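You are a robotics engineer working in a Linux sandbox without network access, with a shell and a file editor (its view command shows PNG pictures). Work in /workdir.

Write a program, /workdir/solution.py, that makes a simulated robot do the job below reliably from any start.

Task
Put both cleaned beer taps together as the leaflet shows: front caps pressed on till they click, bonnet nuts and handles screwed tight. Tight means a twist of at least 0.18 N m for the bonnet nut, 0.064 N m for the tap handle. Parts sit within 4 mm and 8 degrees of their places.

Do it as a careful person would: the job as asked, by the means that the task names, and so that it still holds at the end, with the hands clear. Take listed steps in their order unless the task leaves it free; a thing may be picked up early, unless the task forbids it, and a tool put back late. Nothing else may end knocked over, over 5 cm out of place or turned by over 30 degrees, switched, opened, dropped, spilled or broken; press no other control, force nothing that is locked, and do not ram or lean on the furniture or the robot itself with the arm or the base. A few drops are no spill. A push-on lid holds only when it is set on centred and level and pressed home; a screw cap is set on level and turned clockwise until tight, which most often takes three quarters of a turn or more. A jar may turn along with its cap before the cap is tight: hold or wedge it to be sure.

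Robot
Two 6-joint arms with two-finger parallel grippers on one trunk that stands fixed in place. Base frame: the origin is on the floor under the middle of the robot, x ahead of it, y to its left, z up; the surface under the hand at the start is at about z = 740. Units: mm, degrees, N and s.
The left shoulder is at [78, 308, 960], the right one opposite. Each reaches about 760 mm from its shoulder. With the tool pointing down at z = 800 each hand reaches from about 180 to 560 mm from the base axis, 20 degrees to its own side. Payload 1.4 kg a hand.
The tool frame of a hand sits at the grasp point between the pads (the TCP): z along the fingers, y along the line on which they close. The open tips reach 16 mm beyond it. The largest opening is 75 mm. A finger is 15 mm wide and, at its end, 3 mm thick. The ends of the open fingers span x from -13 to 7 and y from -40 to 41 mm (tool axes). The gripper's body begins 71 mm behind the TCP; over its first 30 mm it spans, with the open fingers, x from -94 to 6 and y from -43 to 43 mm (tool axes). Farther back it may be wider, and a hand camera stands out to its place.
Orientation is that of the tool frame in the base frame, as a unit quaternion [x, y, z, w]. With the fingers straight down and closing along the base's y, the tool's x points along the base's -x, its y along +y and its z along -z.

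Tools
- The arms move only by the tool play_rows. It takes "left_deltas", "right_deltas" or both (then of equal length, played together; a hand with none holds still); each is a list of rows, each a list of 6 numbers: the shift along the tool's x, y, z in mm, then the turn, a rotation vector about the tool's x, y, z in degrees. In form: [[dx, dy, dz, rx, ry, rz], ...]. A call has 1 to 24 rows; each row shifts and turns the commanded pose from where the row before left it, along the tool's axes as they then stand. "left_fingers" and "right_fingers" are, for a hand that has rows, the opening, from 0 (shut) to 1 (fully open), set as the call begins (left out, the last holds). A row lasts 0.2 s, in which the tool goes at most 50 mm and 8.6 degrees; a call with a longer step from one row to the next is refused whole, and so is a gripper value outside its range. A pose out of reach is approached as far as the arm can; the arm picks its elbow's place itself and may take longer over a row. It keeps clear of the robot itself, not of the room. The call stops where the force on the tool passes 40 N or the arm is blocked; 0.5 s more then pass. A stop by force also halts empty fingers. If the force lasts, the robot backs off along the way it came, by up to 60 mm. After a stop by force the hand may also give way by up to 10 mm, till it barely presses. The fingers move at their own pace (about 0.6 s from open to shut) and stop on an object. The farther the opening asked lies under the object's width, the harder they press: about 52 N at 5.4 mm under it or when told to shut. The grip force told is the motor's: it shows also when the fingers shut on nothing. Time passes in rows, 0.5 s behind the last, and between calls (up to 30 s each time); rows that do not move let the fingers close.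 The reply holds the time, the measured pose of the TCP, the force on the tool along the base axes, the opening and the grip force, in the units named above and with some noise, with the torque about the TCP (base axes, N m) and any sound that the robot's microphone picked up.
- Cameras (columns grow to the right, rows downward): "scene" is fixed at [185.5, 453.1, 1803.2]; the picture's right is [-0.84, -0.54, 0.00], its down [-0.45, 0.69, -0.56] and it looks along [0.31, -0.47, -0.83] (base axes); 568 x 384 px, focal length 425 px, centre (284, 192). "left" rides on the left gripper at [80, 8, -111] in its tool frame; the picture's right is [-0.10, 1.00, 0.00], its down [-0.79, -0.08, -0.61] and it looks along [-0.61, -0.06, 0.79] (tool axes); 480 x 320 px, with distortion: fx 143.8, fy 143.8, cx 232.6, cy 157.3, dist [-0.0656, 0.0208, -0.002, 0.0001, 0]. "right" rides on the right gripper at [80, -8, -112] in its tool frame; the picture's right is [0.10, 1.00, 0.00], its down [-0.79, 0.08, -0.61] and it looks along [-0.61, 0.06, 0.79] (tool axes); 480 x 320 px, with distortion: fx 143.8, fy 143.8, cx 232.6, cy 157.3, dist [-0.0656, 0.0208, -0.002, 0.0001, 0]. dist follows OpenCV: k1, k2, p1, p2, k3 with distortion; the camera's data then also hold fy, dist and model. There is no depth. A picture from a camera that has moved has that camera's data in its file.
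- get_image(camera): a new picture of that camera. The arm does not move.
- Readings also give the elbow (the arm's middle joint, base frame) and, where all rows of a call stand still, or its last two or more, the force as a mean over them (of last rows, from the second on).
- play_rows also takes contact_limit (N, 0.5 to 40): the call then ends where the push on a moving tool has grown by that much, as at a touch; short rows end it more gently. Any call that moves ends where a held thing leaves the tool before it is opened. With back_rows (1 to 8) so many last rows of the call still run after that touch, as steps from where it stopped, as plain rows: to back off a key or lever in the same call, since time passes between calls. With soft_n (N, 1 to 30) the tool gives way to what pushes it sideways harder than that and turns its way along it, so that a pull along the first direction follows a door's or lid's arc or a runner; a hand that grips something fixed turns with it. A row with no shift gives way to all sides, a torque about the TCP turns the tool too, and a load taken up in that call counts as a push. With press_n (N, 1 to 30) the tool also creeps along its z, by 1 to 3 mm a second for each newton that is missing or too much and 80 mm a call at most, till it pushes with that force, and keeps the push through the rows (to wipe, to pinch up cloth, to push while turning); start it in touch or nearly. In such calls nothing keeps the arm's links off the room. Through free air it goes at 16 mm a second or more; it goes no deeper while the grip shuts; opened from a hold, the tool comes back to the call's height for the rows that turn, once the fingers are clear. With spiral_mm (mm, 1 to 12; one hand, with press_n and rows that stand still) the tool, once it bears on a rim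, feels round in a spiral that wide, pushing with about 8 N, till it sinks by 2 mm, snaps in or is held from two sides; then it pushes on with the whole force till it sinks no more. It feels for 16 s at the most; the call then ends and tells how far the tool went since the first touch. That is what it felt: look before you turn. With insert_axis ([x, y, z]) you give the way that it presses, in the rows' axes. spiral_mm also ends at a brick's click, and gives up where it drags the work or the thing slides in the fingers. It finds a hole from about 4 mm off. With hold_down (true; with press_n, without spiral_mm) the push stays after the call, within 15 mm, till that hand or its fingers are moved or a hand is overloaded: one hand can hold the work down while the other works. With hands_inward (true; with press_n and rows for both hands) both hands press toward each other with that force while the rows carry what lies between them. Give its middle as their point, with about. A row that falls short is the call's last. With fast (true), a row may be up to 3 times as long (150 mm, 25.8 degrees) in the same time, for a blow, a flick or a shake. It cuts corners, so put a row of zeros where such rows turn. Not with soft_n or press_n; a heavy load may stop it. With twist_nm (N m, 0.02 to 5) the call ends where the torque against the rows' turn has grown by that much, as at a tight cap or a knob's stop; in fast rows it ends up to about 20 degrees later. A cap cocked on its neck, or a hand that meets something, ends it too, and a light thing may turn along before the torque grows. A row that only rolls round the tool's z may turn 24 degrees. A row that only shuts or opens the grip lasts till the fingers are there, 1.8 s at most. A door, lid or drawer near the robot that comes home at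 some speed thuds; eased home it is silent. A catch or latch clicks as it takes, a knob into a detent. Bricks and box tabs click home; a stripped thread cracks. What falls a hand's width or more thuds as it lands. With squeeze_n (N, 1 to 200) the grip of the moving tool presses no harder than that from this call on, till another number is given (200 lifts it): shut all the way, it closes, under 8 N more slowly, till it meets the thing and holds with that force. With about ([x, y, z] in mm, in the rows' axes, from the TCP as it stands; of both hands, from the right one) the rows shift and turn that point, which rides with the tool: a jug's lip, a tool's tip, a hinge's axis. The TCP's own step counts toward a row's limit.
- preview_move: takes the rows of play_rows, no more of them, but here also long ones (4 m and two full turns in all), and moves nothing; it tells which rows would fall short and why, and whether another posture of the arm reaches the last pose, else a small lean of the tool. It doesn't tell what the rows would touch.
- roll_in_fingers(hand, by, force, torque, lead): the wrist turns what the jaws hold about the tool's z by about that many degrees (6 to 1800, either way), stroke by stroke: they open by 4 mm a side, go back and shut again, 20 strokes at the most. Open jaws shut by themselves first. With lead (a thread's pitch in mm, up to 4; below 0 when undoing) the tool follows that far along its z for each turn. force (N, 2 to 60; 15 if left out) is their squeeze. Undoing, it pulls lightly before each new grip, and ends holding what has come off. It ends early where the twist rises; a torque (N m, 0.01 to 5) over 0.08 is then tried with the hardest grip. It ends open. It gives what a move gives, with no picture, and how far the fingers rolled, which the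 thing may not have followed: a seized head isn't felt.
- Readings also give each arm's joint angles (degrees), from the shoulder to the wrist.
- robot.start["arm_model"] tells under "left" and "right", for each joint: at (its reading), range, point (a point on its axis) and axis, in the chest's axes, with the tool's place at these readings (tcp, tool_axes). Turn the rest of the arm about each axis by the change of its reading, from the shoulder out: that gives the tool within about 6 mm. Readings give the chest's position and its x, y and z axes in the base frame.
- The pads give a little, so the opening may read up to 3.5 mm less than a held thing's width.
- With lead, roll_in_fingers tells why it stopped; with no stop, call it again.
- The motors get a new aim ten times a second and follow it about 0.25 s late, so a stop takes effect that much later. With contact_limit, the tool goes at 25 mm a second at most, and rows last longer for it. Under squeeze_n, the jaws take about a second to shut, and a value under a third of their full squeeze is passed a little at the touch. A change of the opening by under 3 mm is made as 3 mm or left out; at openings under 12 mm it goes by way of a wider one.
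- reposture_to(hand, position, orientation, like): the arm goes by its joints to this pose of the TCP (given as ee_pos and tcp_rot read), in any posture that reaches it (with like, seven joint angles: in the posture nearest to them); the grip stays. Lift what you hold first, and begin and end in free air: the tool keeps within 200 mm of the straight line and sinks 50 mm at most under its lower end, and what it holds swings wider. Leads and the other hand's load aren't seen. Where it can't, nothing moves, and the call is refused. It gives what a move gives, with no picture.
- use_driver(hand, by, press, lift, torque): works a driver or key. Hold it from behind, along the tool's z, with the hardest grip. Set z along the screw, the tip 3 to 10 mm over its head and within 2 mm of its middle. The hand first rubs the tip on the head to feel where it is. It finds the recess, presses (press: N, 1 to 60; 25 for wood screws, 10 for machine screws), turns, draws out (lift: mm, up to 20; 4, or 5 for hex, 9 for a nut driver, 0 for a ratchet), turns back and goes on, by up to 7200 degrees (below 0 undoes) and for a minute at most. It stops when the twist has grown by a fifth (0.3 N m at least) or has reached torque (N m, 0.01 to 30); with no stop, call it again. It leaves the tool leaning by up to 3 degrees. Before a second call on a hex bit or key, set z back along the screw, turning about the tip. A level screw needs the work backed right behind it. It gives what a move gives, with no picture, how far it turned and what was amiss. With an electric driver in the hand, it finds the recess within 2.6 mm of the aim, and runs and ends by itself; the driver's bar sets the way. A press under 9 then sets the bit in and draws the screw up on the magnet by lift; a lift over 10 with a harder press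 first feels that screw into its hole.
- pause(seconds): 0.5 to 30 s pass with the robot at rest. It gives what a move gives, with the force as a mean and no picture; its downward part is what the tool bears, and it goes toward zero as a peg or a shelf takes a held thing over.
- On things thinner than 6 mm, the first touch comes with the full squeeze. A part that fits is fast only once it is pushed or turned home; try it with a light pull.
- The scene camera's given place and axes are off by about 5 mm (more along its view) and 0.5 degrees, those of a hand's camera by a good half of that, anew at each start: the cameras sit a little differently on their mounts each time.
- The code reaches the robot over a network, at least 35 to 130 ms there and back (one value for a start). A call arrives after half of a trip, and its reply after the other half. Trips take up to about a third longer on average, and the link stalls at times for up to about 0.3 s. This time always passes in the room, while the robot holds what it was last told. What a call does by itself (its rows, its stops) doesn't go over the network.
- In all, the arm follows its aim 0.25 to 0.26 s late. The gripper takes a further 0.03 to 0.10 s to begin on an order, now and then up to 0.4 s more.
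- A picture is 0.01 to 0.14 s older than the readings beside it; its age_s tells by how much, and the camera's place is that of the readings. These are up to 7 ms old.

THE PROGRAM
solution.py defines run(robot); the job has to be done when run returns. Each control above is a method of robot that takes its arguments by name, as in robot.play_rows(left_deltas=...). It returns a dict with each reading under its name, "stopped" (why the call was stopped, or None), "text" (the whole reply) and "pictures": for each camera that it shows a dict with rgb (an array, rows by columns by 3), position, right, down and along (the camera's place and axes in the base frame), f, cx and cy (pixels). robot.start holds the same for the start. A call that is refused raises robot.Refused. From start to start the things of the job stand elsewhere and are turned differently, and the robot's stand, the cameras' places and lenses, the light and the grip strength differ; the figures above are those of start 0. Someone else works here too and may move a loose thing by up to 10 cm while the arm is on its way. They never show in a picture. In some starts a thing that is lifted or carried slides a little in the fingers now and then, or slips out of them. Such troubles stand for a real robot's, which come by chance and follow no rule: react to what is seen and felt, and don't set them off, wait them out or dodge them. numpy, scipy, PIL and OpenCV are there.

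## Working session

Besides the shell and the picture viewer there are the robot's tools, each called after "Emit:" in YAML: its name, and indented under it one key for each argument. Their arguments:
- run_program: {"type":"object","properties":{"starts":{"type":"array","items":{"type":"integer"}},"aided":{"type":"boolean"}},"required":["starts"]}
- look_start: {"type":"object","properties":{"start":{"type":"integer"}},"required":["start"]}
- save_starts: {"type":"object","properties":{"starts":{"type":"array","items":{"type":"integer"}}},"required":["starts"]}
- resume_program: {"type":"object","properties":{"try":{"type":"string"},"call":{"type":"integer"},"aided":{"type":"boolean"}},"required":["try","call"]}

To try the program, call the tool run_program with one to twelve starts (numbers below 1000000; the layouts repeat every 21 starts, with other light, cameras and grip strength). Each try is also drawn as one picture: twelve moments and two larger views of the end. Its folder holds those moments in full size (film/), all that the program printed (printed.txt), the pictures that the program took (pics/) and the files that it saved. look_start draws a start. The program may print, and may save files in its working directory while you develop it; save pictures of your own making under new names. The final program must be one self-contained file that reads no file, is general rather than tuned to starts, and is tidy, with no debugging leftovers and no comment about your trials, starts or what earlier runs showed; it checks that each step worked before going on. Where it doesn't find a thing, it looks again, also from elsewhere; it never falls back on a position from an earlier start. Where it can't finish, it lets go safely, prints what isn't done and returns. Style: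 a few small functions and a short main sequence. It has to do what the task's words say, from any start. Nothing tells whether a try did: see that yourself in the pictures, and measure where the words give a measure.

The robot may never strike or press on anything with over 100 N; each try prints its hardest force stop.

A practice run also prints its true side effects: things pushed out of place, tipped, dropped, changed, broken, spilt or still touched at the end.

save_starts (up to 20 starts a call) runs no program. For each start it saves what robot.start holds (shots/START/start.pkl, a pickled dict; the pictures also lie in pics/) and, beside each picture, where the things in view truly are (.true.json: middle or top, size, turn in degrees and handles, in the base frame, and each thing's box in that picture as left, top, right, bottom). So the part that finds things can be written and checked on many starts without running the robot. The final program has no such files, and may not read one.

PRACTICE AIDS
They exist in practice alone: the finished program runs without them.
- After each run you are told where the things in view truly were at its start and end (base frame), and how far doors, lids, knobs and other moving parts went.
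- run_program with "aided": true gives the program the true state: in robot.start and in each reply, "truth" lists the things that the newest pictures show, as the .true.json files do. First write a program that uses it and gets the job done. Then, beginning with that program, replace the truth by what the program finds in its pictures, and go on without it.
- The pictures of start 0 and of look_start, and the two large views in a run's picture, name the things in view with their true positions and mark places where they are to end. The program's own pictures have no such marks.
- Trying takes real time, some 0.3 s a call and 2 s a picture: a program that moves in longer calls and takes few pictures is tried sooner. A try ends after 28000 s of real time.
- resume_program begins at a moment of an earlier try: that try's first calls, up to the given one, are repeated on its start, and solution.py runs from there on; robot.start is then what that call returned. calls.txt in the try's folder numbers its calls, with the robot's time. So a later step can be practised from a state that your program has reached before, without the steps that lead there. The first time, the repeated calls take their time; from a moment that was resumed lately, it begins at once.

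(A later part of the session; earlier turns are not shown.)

Emit:
run_program:
  starts: [83,104,125,146,167,188,209,230,473,474,477,481]
  aided: true

```text
start 83: the program ran to its end; ended at 2026 s after 1126 calls; force stops 0; side effects: none; picture: runs/044_start83/film.png
truly, at the start (base frame, mm): valve piston middle [626.0, 25.0, 767.0], turned -135.0 degrees; ball lever middle [675.0, -25.0, 788.0], turned -135.0 degrees; ball washer middle [341.0, -157.0, 746.0], turned 83.0 degrees; brass collar middle [497.0, -404.0, 752.0], turned -25.0 degrees; beer badge middle [655.0, -146.0, 787.0], turned -135.0 degrees; valve piston middle [202.0, -400.0, 767.0], turned -135.0 degrees; ball lever middle [251.0, -449.0, 788.0], turned -135.0 degrees; ball washer middle [371.0, -251.0, 746.0], turned -71.0 degrees; brass collar middle [277.0, -285.0, 746.0], turned -1.0 degrees; water badge middle [231.0, -571.0, 787.0], turned -135.0 degrees; front cap middle [550.0, -54.0, 763.0], turned -141.0 degrees; bonnet nut middle [617.0, -67.0, 761.0], turned -116.0 degrees; tap handle middle [726.0, -76.0, 797.0], turned -135.0 degrees; front cap middle [214.0, -477.0, 763.0], turned -132.0 degrees; bonnet nut middle [190.0, -545.0, 761.0], turned -128.0 degrees; tap handle middle [308.0, -523.0, 761.0], turned -7.0 degrees
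truly, at the end (base frame, mm): valve piston middle [502.0, -277.0, 839.0], turned -135.0 degrees; ball lever middle [504.0, -281.0, 870.0], turned -135.0 degrees; brass collar middle [504.0, -281.0, 886.0], turned 52.0 degrees; beer badge middle [655.0, -146.0, 787.0], turned -135.0 degrees; ball lever middle [251.0, -449.0, 788.0], turned -135.0 degrees; ball washer middle [371.0, -251.0, 746.0], turned -71.0 degrees; brass collar middle [277.0, -285.0, 746.0], turned -1.0 degrees; water badge middle [231.0, -571.0, 787.0], turned -135.0 degrees; front cap middle [482.0, -258.0, 840.0], turned -135.0 degrees; bonnet nut middle [504.0, -281.0, 869.0], turned -156.0 degrees; tap handle middle [504.0, -281.0, 940.0], turned -145.0 degrees; front cap middle [214.0, -477.0, 763.0], turned -132.0 degrees; bonnet nut middle [190.0, -545.0, 761.0], turned -128.0 degrees; tap handle middle [308.0, -523.0, 761.0], turned -7.0 degrees; leaflet middle [440.0, -688.0, 873.0], turned -139.0 degrees
Trouble: the piston is not at its stop
Trouble: the piston is not at its stop
Trouble: the piston is not at its stop
Trouble: the piston is not at its stop
Trouble: the piston is not at its stop
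Trouble: the piston is not at its stop
Trouble: the piston is not at its stop
Trouble: the piston is not at its stop
Trouble: the piston is not at its stop
Trouble: the piston is not at its stop
NOT DONE right piston
real 3131 cpu 234

start 104: the program ran to its end; ended at 1304 s after 807 calls; force stops 0; side effects: none; picture: runs/044_start104/film.png
truly, at the start (base frame, mm): valve piston middle [626.0, 25.0, 767.0], turned -135.0 degrees; ball lever middle [675.0, -25.0, 788.0], turned -135.0 degrees; ball washer middle [341.0, -157.0, 746.0], turned 83.0 degrees; brass collar middle [497.0, -404.0, 752.0], turned -25.0 degrees; beer badge middle [655.0, -146.0, 787.0], turned -135.0 degrees; valve piston middle [202.0, -400.0, 767.0], turned -135.0 degrees; ball lever middle [251.0, -449.0, 788.0], turned -135.0 degrees; ball washer middle [371.0, -251.0, 746.0], turned -71.0 degrees; brass collar middle [277.0, -285.0, 746.0], turned -1.0 degrees; water badge middle [231.0, -571.0, 787.0], turned -135.0 degrees; front cap middle [550.0, -54.0, 763.0], turned -141.0 degrees; bonnet nut middle [617.0, -67.0, 761.0], turned -116.0 degrees; tap handle middle [726.0, -76.0, 797.0], turned -135.0 degrees; front cap middle [214.0, -477.0, 763.0], turned -132.0 degrees; bonnet nut middle [190.0, -545.0, 761.0], turned -128.0 degrees; tap handle middle [308.0, -523.0, 761.0], turned -7.0 degrees
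truly, at the end (base frame, mm): valve piston middle [501.0, -278.0, 839.0], turned -134.0 degrees; ball lever middle [675.0, -25.0, 788.0], turned -135.0 degrees; ball washer middle [341.0, -157.0, 746.0], turned 83.0 degrees; brass collar middle [439.0, -127.0, 746.0], turned 73.0 degrees; beer badge middle [655.0, -146.0, 787.0], turned -135.0 degrees; valve piston middle [219.0, -383.0, 755.0], turned -170.0 degrees; ball lever middle [484.0, -103.0, 747.0], turned -81.0 degrees; ball washer middle [371.0, -251.0, 746.0], turned -71.0 degrees; brass collar middle [277.0, -285.0, 746.0], turned -1.0 degrees; water badge middle [231.0, -571.0, 787.0], turned -135.0 degrees; front cap middle [550.0, -54.0, 763.0], turned -141.0 degrees; bonnet nut middle [617.0, -67.0, 761.0], turned -116.0 degrees; tap handle middle [726.0, -76.0, 797.0], turned -135.0 degrees; front cap middle [214.0, -477.0, 763.0], turned -132.0 degrees; bonnet nut middle [190.0, -545.0, 761.0], turned -128.0 degrees; tap handle middle [308.0, -523.0, 761.0], turned -7.0 degrees
Trouble: the piston is not where it was
Trouble: the piston does not go on
Trouble: the piston has slipped out
Trouble: the piston does not go on
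Trouble: the piston is not at its stop
Trouble: the piston is not at its stop
Trouble: the piston is not at its stop
Trouble: the piston is not at its stop
Trouble: the piston is not at its stop
Trouble: the piston is not at its stop
Trouble: the piston is not at its stop
Trouble: the piston is not at its stop
Trouble: the piston is not at its stop
NOT DONE left piston
real 2108 cpu 106

start 125: the program ran to its end; ended at 2294 s after 1253 calls; force stops 0; side effects: none; picture: runs/044_start125/film.png
truly, at the start (base frame, mm): valve piston middle [626.0, 25.0, 767.0], turned -135.0 degrees; ball lever middle [675.0, -25.0, 788.0], turned -135.0 degrees; ball washer middle [341.0, -157.0, 746.0], turned 83.0 degrees; brass collar middle [497.0, -404.0, 752.0], turned -25.0 degrees; beer badge middle [655.0, -146.0, 787.0], turned -135.0 degrees; valve piston middle [202.0, -400.0, 767.0], turned -135.0 degrees; ball lever middle [251.0, -449.0, 788.0], turned -135.0 degrees; ball washer middle [371.0, -251.0, 746.0], turned -71.0 degrees; brass collar middle [277.0, -285.0, 746.0], turned -1.0 degrees; water badge middle [231.0, -571.0, 787.0], turned -135.0 degrees; front cap middle [550.0, -54.0, 763.0], turned -141.0 degrees; bonnet nut middle [617.0, -67.0, 761.0], turned -116.0 degrees; tap handle middle [726.0, -76.0, 797.0], turned -135.0 degrees; front cap middle [214.0, -477.0, 763.0], turned -132.0 degrees; bonnet nut middle [190.0, -545.0, 761.0], turned -128.0 degrees; tap handle middle [308.0, -523.0, 761.0], turned -7.0 degrees
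truly, at the end (base frame, mm): brass collar middle [504.0, -281.0, 886.0], turned 130.0 degrees; beer badge middle [655.0, -146.0, 787.0], turned -135.0 degrees; ball lever middle [251.0, -449.0, 788.0], turned -135.0 degrees; ball washer middle [371.0, -251.0, 746.0], turned -71.0 degrees; brass collar middle [276.0, -286.0, 746.0], turned -1.0 degrees; water badge middle [231.0, -571.0, 787.0], turned -135.0 degrees; front cap middle [482.0, -258.0, 840.0], turned -135.0 degrees; bonnet nut middle [504.0, -281.0, 869.0], turned -155.0 degrees; tap handle middle [504.0, -281.0, 940.0], turned -100.0 degrees; front cap middle [214.0, -477.0, 763.0], turned -132.0 degrees; bonnet nut middle [190.0, -545.0, 761.0], turned -128.0 degrees; tap handle middle [308.0, -523.0, 761.0], turned -7.0 degrees; leaflet middle [440.0, -688.0, 873.0], turned -139.0 degrees
Trouble: the piston is not at its stop
Trouble: the piston is not at its stop
Trouble: the piston is not at its stop
Trouble: the piston is not at its stop
Trouble: the piston is not at its stop
Trouble: the piston is not at its stop
Trouble: the tap handle does not sit at its place
Trouble: the piston is not at its stop
Trouble: the piston is not at its stop
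Trouble: the piston is not at its stop
Trouble: the piston is not at its stop
Trouble: the piston is not at its stop
Trouble: the piston is not at its stop
Trouble: the piston is not at its stop
Trouble: the piston is not at its stop
Trouble: the piston is not at its stop
NOT DONE right piston
real 3498 cpu 246

start 146: the program ran to its end; ended at 2384 s after 1376 calls; force stops 0; side effects: tap collar0 is still touched; picture: runs/044_start146/film.png
truly, at the start (base frame, mm): valve piston middle [626.0, 25.0, 767.0], turned -135.0 degrees; ball lever middle [675.0, -25.0, 788.0], turned -135.0 degrees; ball washer middle [341.0, -157.0, 746.0], turned 83.0 degrees; brass collar middle [497.0, -404.0, 752.0], turned -25.0 degrees; beer badge middle [655.0, -146.0, 787.0], turned -135.0 degrees; valve piston middle [202.0, -400.0, 767.0], turned -135.0 degrees; ball lever middle [251.0, -449.0, 788.0], turned -135.0 degrees; ball washer middle [371.0, -251.0, 746.0], turned -71.0 degrees; brass collar middle [277.0, -285.0, 746.0], turned -1.0 degrees; water badge middle [231.0, -571.0, 787.0], turned -135.0 degrees; front cap middle [550.0, -54.0, 763.0], turned -141.0 degrees; bonnet nut middle [617.0, -67.0, 761.0], turned -116.0 degrees; tap handle middle [726.0, -76.0, 797.0], turned -135.0 degrees; front cap middle [214.0, -477.0, 763.0], turned -132.0 degrees; bonnet nut middle [190.0, -545.0, 761.0], turned -128.0 degrees; tap handle middle [308.0, -523.0, 761.0], turned -7.0 degrees
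truly, at the end (base frame, mm): valve piston middle [501.0, -277.0, 839.0], turned -135.0 degrees; ball lever middle [504.0, -281.0, 870.0], turned -135.0 degrees; ball washer middle [505.0, -280.0, 870.0], turned 45.0 degrees; brass collar middle [501.0, -406.0, 787.0], turned -28.0 degrees; beer badge middle [655.0, -146.0, 787.0], turned -135.0 degrees; ball lever middle [423.0, -363.0, 870.0], turned -135.0 degrees; ball washer middle [371.0, -251.0, 746.0], turned -71.0 degrees; brass collar middle [504.0, -281.0, 886.0], turned 80.0 degrees; water badge middle [231.0, -571.0, 787.0], turned -135.0 degrees; front cap middle [482.0, -258.0, 840.0], turned -135.0 degrees; bonnet nut middle [504.0, -281.0, 869.0], turned -156.0 degrees; tap handle middle [504.0, -281.0, 940.0], turned -145.0 degrees; front cap middle [400.0, -340.0, 840.0], turned 45.0 degrees; bonnet nut middle [191.0, -547.0, 761.0], turned -129.0 degrees; tap handle middle [308.0, -523.0, 761.0], turned -7.0 degrees; leaflet middle [440.0, -688.0, 873.0], turned -139.0 degrees
Trouble: the jaws could not get at the front cap
Trouble: the piston does not go on
Trouble: the piston is not at its stop
Trouble: the piston is not at its stop
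Trouble: the piston is not at its stop
Trouble: the piston is not at its stop
Trouble: the front cap does not go on
Trouble: the jaws could not get at the piston
Trouble: the jaws could not get at the piston
Trouble: the jaws could not get at the piston
Trouble: the jaws could not get at the piston
Trouble: the jaws could not get at the piston
Trouble: the jaws could not get at the piston
Trouble: no clear way
Trouble: no clear way
Trouble: no clear way
Trouble: no clear way
Trouble: no clear way
Trouble: no clear way
Trouble: no clear way
Trouble: no clear way
Trouble: no clear way
NOT DONE right ball washer
Trouble: no clear way
Trouble: no clear way
Trouble: no clear way
Trouble: no clear way
Trouble: no clear way
Trouble: no clear way
Trouble: no clear way
Trouble: no clear way
Trouble: no clear way
real 3565 cpu 279

start 167: the program ran to its end; ended at 560 s after 298 calls; force stops 0; side effects: none; picture: runs/044_start167/film.png
truly, at the start (base frame, mm): valve piston middle [626.0, 25.0, 767.0], turned -135.0 degrees; ball lever middle [675.0, -25.0, 788.0], turned -135.0 degrees; ball washer middle [341.0, -157.0, 746.0], turned 83.0 degrees; brass collar middle [497.0, -404.0, 752.0], turned -25.0 degrees; beer badge middle [655.0, -146.0, 787.0], turned -135.0 degrees; valve piston middle [202.0, -400.0, 767.0], turned -135.0 degrees; ball lever middle [251.0, -449.0, 788.0], turned -135.0 degrees; ball washer middle [371.0, -251.0, 746.0], turned -71.0 degrees; brass collar middle [277.0, -285.0, 746.0], turned -1.0 degrees; water badge middle [231.0, -571.0, 787.0], turned -135.0 degrees; front cap middle [550.0, -54.0, 763.0], turned -141.0 degrees; bonnet nut middle [617.0, -67.0, 761.0], turned -116.0 degrees; tap handle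 middle [726.0, -76.0, 797.0], turned -135.0 degrees; front cap middle [214.0, -477.0, 763.0], turned -132.0 degrees; bonnet nut middle [190.0, -545.0, 761.0], turned -128.0 degrees; tap handle middle [308.0, -523.0, 761.0], turned -7.0 degrees
truly, at the end (base frame, mm): valve piston middle [501.0, -278.0, 839.0], turned -134.0 degrees; ball lever middle [675.0, -25.0, 788.0], turned -135.0 degrees; ball washer middle [341.0, -157.0, 746.0], turned 83.0 degrees; brass collar middle [436.0, -125.0, 746.0], turned 85.0 degrees; beer badge middle [655.0, -146.0, 787.0], turned -135.0 degrees; valve piston middle [202.0, -400.0, 767.0], turned -135.0 degrees; ball lever middle [251.0, -449.0, 788.0], turned -135.0 degrees; ball washer middle [371.0, -251.0, 746.0], turned -71.0 degrees; brass collar middle [277.0, -285.0, 746.0], turned -1.0 degrees; water badge middle [231.0, -571.0, 787.0], turned -135.0 degrees; front cap middle [550.0, -54.0, 763.0], turned -141.0 degrees; bonnet nut middle [617.0, -67.0, 761.0], turned -116.0 degrees; tap handle middle [726.0, -76.0, 797.0], turned -135.0 degrees; front cap middle [198.0, -495.0, 763.0], turned 47.0 degrees; bonnet nut middle [190.0, -545.0, 761.0], turned -128.0 degrees; tap handle middle [308.0, -523.0, 761.0], turned -7.0 degrees
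Trouble: the jaws could not get at the front cap
Trouble: the piston is not at its stop
Trouble: the piston is not at its stop
Trouble: the piston is not at its stop
Trouble: the piston is not at its stop
Trouble: the piston is not at its stop
Trouble: the piston is not at its stop
Trouble: the piston is not at its stop
Trouble: the piston is not at its stop
Trouble: the piston is not at its stop
NOT DONE left piston
real 864 cpu 74

start 188: the program ran to its end; ended at 2811 s after 1821 calls; force stops 0; side effects: none; picture: runs/044_start188/film.png
truly, at the start (base frame, mm): valve piston middle [626.0, 25.0, 767.0], turned -135.0 degrees; ball lever middle [675.0, -25.0, 788.0], turned -135.0 degrees; ball washer middle [341.0, -157.0, 746.0], turned 83.0 degrees; brass collar middle [497.0, -404.0, 752.0], turned -25.0 degrees; beer badge middle [655.0, -146.0, 787.0], turned -135.0 degrees; valve piston middle [202.0, -400.0, 767.0], turned -135.0 degrees; ball lever middle [251.0, -449.0, 788.0], turned -135.0 degrees; ball washer middle [371.0, -251.0, 746.0], turned -71.0 degrees; brass collar middle [277.0, -285.0, 746.0], turned -1.0 degrees; water badge middle [231.0, -571.0, 787.0], turned -135.0 degrees; front cap middle [550.0, -54.0, 763.0], turned -141.0 degrees; bonnet nut middle [617.0, -67.0, 761.0], turned -116.0 degrees; tap handle middle [726.0, -76.0, 797.0], turned -135.0 degrees; front cap middle [214.0, -477.0, 763.0], turned -132.0 degrees; bonnet nut middle [190.0, -545.0, 761.0], turned -128.0 degrees; tap handle middle [308.0, -523.0, 761.0], turned -7.0 degrees
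truly, at the end (base frame, mm): ball lever middle [504.0, -281.0, 870.0], turned -135.0 degrees; brass collar middle [504.0, -281.0, 886.0], turned -46.0 degrees; beer badge middle [581.0, -281.0, 887.0], turned -135.0 degrees; ball lever middle [422.0, -363.0, 870.0], turned -136.0 degrees; ball washer middle [422.0, -363.0, 870.0], turned -109.0 degrees; brass collar middle [422.0, -363.0, 886.0], turned 50.0 degrees; water badge middle [423.0, -440.0, 887.0], turned -135.0 degrees; front cap middle [482.0, -258.0, 840.0], turned -135.0 degrees; bonnet nut middle [504.0, -281.0, 869.0], turned -156.0 degrees; tap handle middle [504.0, -281.0, 940.0], turned -145.0 degrees; front cap middle [400.0, -340.0, 840.0], turned -135.0 degrees; bonnet nut middle [422.0, -363.0, 869.0], turned -139.0 degrees; tap handle middle [422.0, -363.0, 940.0], turned 97.0 degrees; leaflet middle [440.0, -688.0, 873.0], turned -139.0 degrees
Trouble: the piston does not go on
Trouble: the piston is not at its stop
Trouble: the piston is not at its stop
Trouble: the piston is not at its stop
Trouble: the arm fell short
Trouble: the arm fell short
Trouble: the jaws could not get at the piston
real 4246 cpu 132

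start 209: the program ran to its end; ended at 333 s after 200 calls; force stops 0; side effects: none; picture: runs/044_start209/film.png
truly, at the start (base frame, mm): valve piston middle [626.0, 25.0, 767.0], turned -135.0 degrees; ball lever middle [675.0, -25.0, 788.0], turned -135.0 degrees; ball washer middle [341.0, -157.0, 746.0], turned 83.0 degrees; brass collar middle [497.0, -404.0, 752.0], turned -25.0 degrees; beer badge middle [655.0, -146.0, 787.0], turned -135.0 degrees; valve piston middle [202.0, -400.0, 767.0], turned -135.0 degrees; ball lever middle [251.0, -449.0, 788.0], turned -135.0 degrees; ball washer middle [371.0, -251.0, 746.0], turned -71.0 degrees; brass collar middle [277.0, -285.0, 746.0], turned -1.0 degrees; water badge middle [231.0, -571.0, 787.0], turned -135.0 degrees; front cap middle [550.0, -54.0, 763.0], turned -141.0 degrees; bonnet nut middle [617.0, -67.0, 761.0], turned -116.0 degrees; tap handle middle [726.0, -76.0, 797.0], turned -135.0 degrees; front cap middle [214.0, -477.0, 763.0], turned -132.0 degrees; bonnet nut middle [190.0, -545.0, 761.0], turned -128.0 degrees; tap handle middle [308.0, -523.0, 761.0], turned -7.0 degrees
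truly, at the end (base frame, mm): valve piston middle [501.0, -278.0, 839.0], turned -134.0 degrees; ball lever middle [675.0, -25.0, 788.0], turned -135.0 degrees; ball washer middle [341.0, -157.0, 746.0], turned 83.0 degrees; brass collar middle [497.0, -404.0, 752.0], turned -25.0 degrees; beer badge middle [655.0, -146.0, 787.0], turned -135.0 degrees; valve piston middle [202.0, -400.0, 767.0], turned -135.0 degrees; ball lever middle [251.0, -449.0, 788.0], turned -135.0 degrees; ball washer middle [371.0, -251.0, 746.0], turned -71.0 degrees; brass collar middle [277.0, -285.0, 746.0], turned -1.0 degrees; water badge middle [231.0, -571.0, 787.0], turned -135.0 degrees; front cap middle [550.0, -54.0, 763.0], turned -141.0 degrees; bonnet nut middle [617.0, -67.0, 761.0], turned -116.0 degrees; tap handle middle [726.0, -76.0, 797.0], turned -135.0 degrees; front cap middle [214.0, -477.0, 763.0], turned -132.0 degrees; bonnet nut middle [190.0, -545.0, 761.0], turned -128.0 degrees; tap handle middle [308.0, -523.0, 761.0], turned -7.0 degrees
Trouble: the piston is not at its stop
Trouble: the piston is not at its stop
Trouble: the piston is not at its stop
Trouble: the piston is not at its stop
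Trouble: the piston is not at its stop
Trouble: the piston is not at its stop
Trouble: the piston is not at its stop
Trouble: the piston is not at its stop
Trouble: the piston is not at its stop
NOT DONE left piston
real 518 cpu 31

start 230: the program ran to its end; ended at 1846 s after 1130 calls; force stops 0; side effects: none; picture: runs/044_start230/film.png
truly, at the start (base frame, mm): valve piston middle [626.0, 25.0, 767.0], turned -135.0 degrees; ball lever middle [675.0, -25.0, 788.0], turned -135.0 degrees; ball washer middle [341.0, -157.0, 746.0], turned 83.0 degrees; brass collar middle [497.0, -404.0, 752.0], turned -25.0 degrees; beer badge middle [655.0, -146.0, 787.0], turned -135.0 degrees; valve piston middle [202.0, -400.0, 767.0], turned -135.0 degrees; ball lever middle [251.0, -449.0, 788.0], turned -135.0 degrees; ball washer middle [371.0, -251.0, 746.0], turned -71.0 degrees; brass collar middle [277.0, -285.0, 746.0], turned -1.0 degrees; water badge middle [231.0, -571.0, 787.0], turned -135.0 degrees; front cap middle [550.0, -54.0, 763.0], turned -141.0 degrees; bonnet nut middle [617.0, -67.0, 761.0], turned -116.0 degrees; tap handle middle [726.0, -76.0, 797.0], turned -135.0 degrees; front cap middle [214.0, -477.0, 763.0], turned -132.0 degrees; bonnet nut middle [190.0, -545.0, 761.0], turned -128.0 degrees; tap handle middle [308.0, -523.0, 761.0], turned -7.0 degrees
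truly, at the end (base frame, mm): brass collar middle [504.0, -281.0, 886.0], turned 135.0 degrees; beer badge middle [655.0, -146.0, 787.0], turned -135.0 degrees; ball lever middle [251.0, -449.0, 788.0], turned -135.0 degrees; brass collar middle [277.0, -285.0, 746.0], turned -1.0 degrees; water badge middle [231.0, -571.0, 787.0], turned -135.0 degrees; front cap middle [482.0, -258.0, 840.0], turned -135.0 degrees; bonnet nut middle [504.0, -281.0, 869.0], turned -154.0 degrees; tap handle middle [504.0, -281.0, 940.0], turned -145.0 degrees; front cap middle [189.0, -505.0, 763.0], turned 46.0 degrees; bonnet nut middle [137.0, -488.0, 761.0], turned -119.0 degrees; tap handle middle [308.0, -523.0, 761.0], turned -7.0 degrees; leaflet middle [440.0, -688.0, 873.0], turned -139.0 degrees
Trouble: the jaws could not get at the front cap
Trouble: the piston is not at its stop
Trouble: the piston is not at its stop
Trouble: the piston is not at its stop
Trouble: the piston is not at its stop
Trouble: the piston is not at its stop
Trouble: the piston is not at its stop
Trouble: the piston is not at its stop
Trouble: the piston is not at its stop
Trouble: the front cap does not go on
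Trouble: stopped in row 5 (right hand): the held thing left the tool; the commanded pose is now the measured one
Trouble: the piston is not at its stop
Trouble: the piston is not at its stop
Trouble: the piston is not at its stop
Trouble: the piston is not at its stop
Trouble: the piston is not at its stop
Trouble: the piston is not at its stop
Trouble: the piston is not at its stop
Trouble: the piston is not at its stop
Trouble: the piston is not at its stop
NOT DONE right piston
real 2785 cpu 130

start 473: the program ran to its end; ended at 2117 s after 1303 calls; force stops 0; side effects: none; picture: runs/044_start473/film.png
truly, at the start (base frame, mm): valve piston middle [375.0, 310.0, 767.0], turned -90.0 degrees; ball lever middle [445.0, 310.0, 788.0], turned -90.0 degrees; ball washer middle [515.0, 371.0, 746.0], turned 111.0 degrees; brass collar middle [399.0, 31.0, 746.0], turned 15.0 degrees; beer badge middle [517.0, 210.0, 787.0], turned -90.0 degrees; valve piston middle [375.0, -290.0, 767.0], turned -90.0 degrees; ball lever middle [445.0, -290.0, 788.0], turned -90.0 degrees; ball washer middle [415.0, -474.0, 746.0], turned 71.0 degrees; brass collar middle [284.0, -322.0, 746.0], turned 44.0 degrees; water badge middle [517.0, -390.0, 787.0], turned -90.0 degrees; front cap middle [378.0, 197.0, 763.0], turned -112.0 degrees; bonnet nut middle [451.0, 209.0, 761.0], turned 86.0 degrees; tap handle middle [528.0, 281.0, 761.0], turned -105.0 degrees; front cap middle [378.0, -374.0, 763.0], turned -108.0 degrees; bonnet nut middle [445.0, -377.0, 761.0], turned 88.0 degrees; tap handle middle [500.0, -272.0, 761.0], turned 126.0 degrees
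truly, at the end (base frame, mm): brass collar middle [505.0, 8.0, 886.0], turned -5.0 degrees; beer badge middle [561.0, 62.0, 888.0], turned -90.0 degrees; brass collar middle [505.0, -108.0, 886.0], turned 85.0 degrees; water badge middle [560.0, -162.0, 887.0], turned -90.0 degrees; front cap middle [473.0, 8.0, 840.0], turned -90.0 degrees; bonnet nut middle [505.0, 8.0, 869.0], turned 50.0 degrees; tap handle middle [505.0, 8.0, 940.0], turned -168.0 degrees; front cap middle [473.0, -108.0, 840.0], turned -90.0 degrees; bonnet nut middle [505.0, -108.0, 869.0], turned 104.0 degrees; tap handle middle [505.0, -108.0, 940.0], turned 134.0 degrees
Trouble: the piston is not where it was
real 3081 cpu 98

start 474: the program ran to its end; ended at 1937 s after 1220 calls; force stops 0; side effects: none; picture: runs/044_start474/film.png
truly, at the start (base frame, mm): valve piston middle [375.0, 310.0, 767.0], turned -90.0 degrees; ball lever middle [445.0, 310.0, 788.0], turned -90.0 degrees; brass collar middle [674.0, 248.0, 746.0], turned 92.0 degrees; beer badge middle [517.0, 210.0, 787.0], turned -90.0 degrees; valve piston middle [375.0, -290.0, 767.0], turned -90.0 degrees; ball lever middle [445.0, -290.0, 788.0], turned -90.0 degrees; ball washer middle [429.0, -174.0, 746.0], turned 48.0 degrees; brass collar middle [279.0, -182.0, 746.0], turned 164.0 degrees; water badge middle [517.0, -390.0, 787.0], turned -90.0 degrees; front cap middle [387.0, 219.0, 763.0], turned -80.0 degrees; bonnet nut middle [453.0, 224.0, 761.0], turned -76.0 degrees; tap handle middle [502.0, 319.0, 761.0], turned -126.0 degrees; front cap middle [484.0, -339.0, 763.0], turned -102.0 degrees; bonnet nut middle [436.0, -399.0, 761.0], turned -60.0 degrees; tap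 handle middle [517.0, -290.0, 797.0], turned -90.0 degrees
truly, at the end (base frame, mm): brass collar middle [505.0, 8.0, 886.0], turned 64.0 degrees; beer badge middle [560.0, 62.0, 887.0], turned -90.0 degrees; brass collar middle [504.0, -109.0, 886.0], turned -144.0 degrees; water badge middle [560.0, -162.0, 887.0], turned -91.0 degrees; front cap middle [473.0, 8.0, 840.0], turned -90.0 degrees; bonnet nut middle [505.0, 8.0, 869.0], turned -121.0 degrees; tap handle middle [505.0, 8.0, 940.0], turned 158.0 degrees; front cap middle [473.0, -108.0, 840.0], turned -90.0 degrees; bonnet nut middle [505.0, -108.0, 869.0], turned -31.0 degrees; tap handle middle [505.0, -108.0, 940.0], turned -71.0 degrees
Trouble: the ball washer is not where it was
real 3061 cpu 67

start 477: the program ran to its end; ended at 2037 s after 1279 calls; force stops 0; side effects: none; picture: runs/044_start477/film.png
truly, at the start (base frame, mm): valve piston middle [425.0, 360.0, 767.0], turned -90.0 degrees; ball lever middle [495.0, 360.0, 788.0], turned -90.0 degrees; brass collar middle [426.0, 104.0, 746.0], turned 3.0 degrees; beer badge middle [567.0, 260.0, 787.0], turned -90.0 degrees; valve piston middle [425.0, -240.0, 767.0], turned -90.0 degrees; ball lever middle [495.0, -240.0, 788.0], turned -90.0 degrees; ball washer middle [316.0, -311.0, 746.0], turned 164.0 degrees; brass collar middle [618.0, -391.0, 751.0], turned 127.0 degrees; water badge middle [567.0, -340.0, 787.0], turned -90.0 degrees; front cap middle [482.0, 313.0, 763.0], turned -80.0 degrees; bonnet nut middle [504.0, 248.0, 761.0], turned -93.0 degrees; tap handle middle [590.0, 334.0, 761.0], turned -65.0 degrees; front cap middle [413.0, -333.0, 763.0], turned -75.0 degrees;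 bonnet nut middle [482.0, -320.0, 761.0], turned -116.0 degrees; tap handle middle [562.0, -278.0, 761.0], turned -62.0 degrees
truly, at the end (base frame, mm): brass collar middle [555.0, 58.0, 886.0], turned 3.0 degrees; beer badge middle [610.0, 111.0, 887.0], turned -91.0 degrees; brass collar middle [555.0, -58.0, 886.0], turned 155.0 degrees; water badge middle [608.0, -112.0, 888.0], turned -90.0 degrees; front cap middle [523.0, 58.0, 840.0], turned -90.0 degrees; bonnet nut middle [555.0, 58.0, 869.0], turned -127.0 degrees; tap handle middle [555.0, 58.0, 940.0], turned 76.0 degrees; front cap middle [523.0, -58.0, 840.0], turned -90.0 degrees; bonnet nut middle [555.0, -58.0, 869.0], turned -102.0 degrees; tap handle middle [555.0, -58.0, 940.0], turned 137.0 degrees
real 3029 cpu 104

start 481: the program ran to its end; ended at 2206 s after 1326 calls; force stops 0; side effects: none; picture: runs/044_start481/film.png
truly, at the start (base frame, mm): valve piston middle [375.0, 359.0, 767.0], turned -69.0 degrees; ball lever middle [445.0, 360.0, 788.0], turned -90.0 degrees; ball washer middle [307.0, 52.0, 746.0], turned 107.0 degrees; brass collar middle [427.0, 147.0, 746.0], turned -158.0 degrees; beer badge middle [517.0, 260.0, 787.0], turned -90.0 degrees; valve piston middle [375.0, -240.0, 767.0], turned -90.0 degrees; ball lever middle [445.0, -240.0, 788.0], turned -90.0 degrees; ball washer middle [477.0, 12.0, 748.0], turned -90.0 degrees; brass collar middle [317.0, -113.0, 746.0], turned -104.0 degrees; water badge middle [517.0, -340.0, 787.0], turned -90.0 degrees; front cap middle [393.0, 249.0, 763.0], turned -91.0 degrees; bonnet nut middle [455.0, 288.0, 761.0], turned -116.0 degrees; tap handle middle [517.0, 360.0, 797.0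], turned -90.0 degrees; front cap middle [393.0, -299.0, 768.0], turned -83.0 degrees; bonnet nut middle [442.0, -349.0, 761.0], turned -91.0 degrees; tap handle middle [539.0, -271.0, 761.0], turned -109.0 degrees
truly, at the end (base frame, mm): brass collar middle [505.0, 59.0, 886.0], turned -167.0 degrees; beer badge middle [560.0, 112.0, 887.0], turned -89.0 degrees; brass collar middle [505.0, -59.0, 886.0], turned -75.0 degrees; water badge middle [560.0, -112.0, 887.0], turned -90.0 degrees; front cap middle [473.0, 58.0, 840.0], turned -90.0 degrees; bonnet nut middle [505.0, 58.0, 869.0], turned -163.0 degrees; tap handle middle [505.0, 58.0, 940.0], turned -130.0 degrees; front cap middle [473.0, -58.0, 840.0], turned -90.0 degrees; bonnet nut middle [505.0, -58.0, 869.0], turned -71.0 degrees; tap handle middle [505.0, -58.0, 940.0], turned -170.0 degrees
Trouble: the piston is not at its stop
real 3210 cpu 82
```

```bash
cd /workdir; ls runs | tail -20; wc -l src/*.py
```

```text
039_start1018
040_start20
042_start20
042_start41
043_start20
043_start41
043_start465
043_start62
044_start104
044_start125
044_start146
044_start167
044_start188
044_start209
044_start230
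044_start473
044_start474
044_start477
044_start481
044_start83
   132 src/aid.py
    37 src/aid5.py
   161 src/arm.py
   142 src/arm0.py
   107 src/base.py
   173 src/bench.py
    28 src/e1.py
    30 src/e10.py
    19 src/e11.py
    31 src/e12.py
    41 src/e13.py
    30 src/e14.py
    14 src/e15.py
     1 src/e16.py
    17 src/e17.py
    20 src/e18.py
    37 src/e2.py
    47 src/e3.py
    46 src/e4.py
    32 src/e5.py
    34 src/e6.py
    28 src/e7.py
    39 src/e8.py
    35 src/e9.py
   215 src/find.py
   350 src/job.py
   103 src/job0.py
    11 src/m0.py
   119 src/models.py
   170 src/move.py
   197 src/plan.py
    19 src/rec.py
     2 src/st.py
   209 src/vision.py
  2676 total
```

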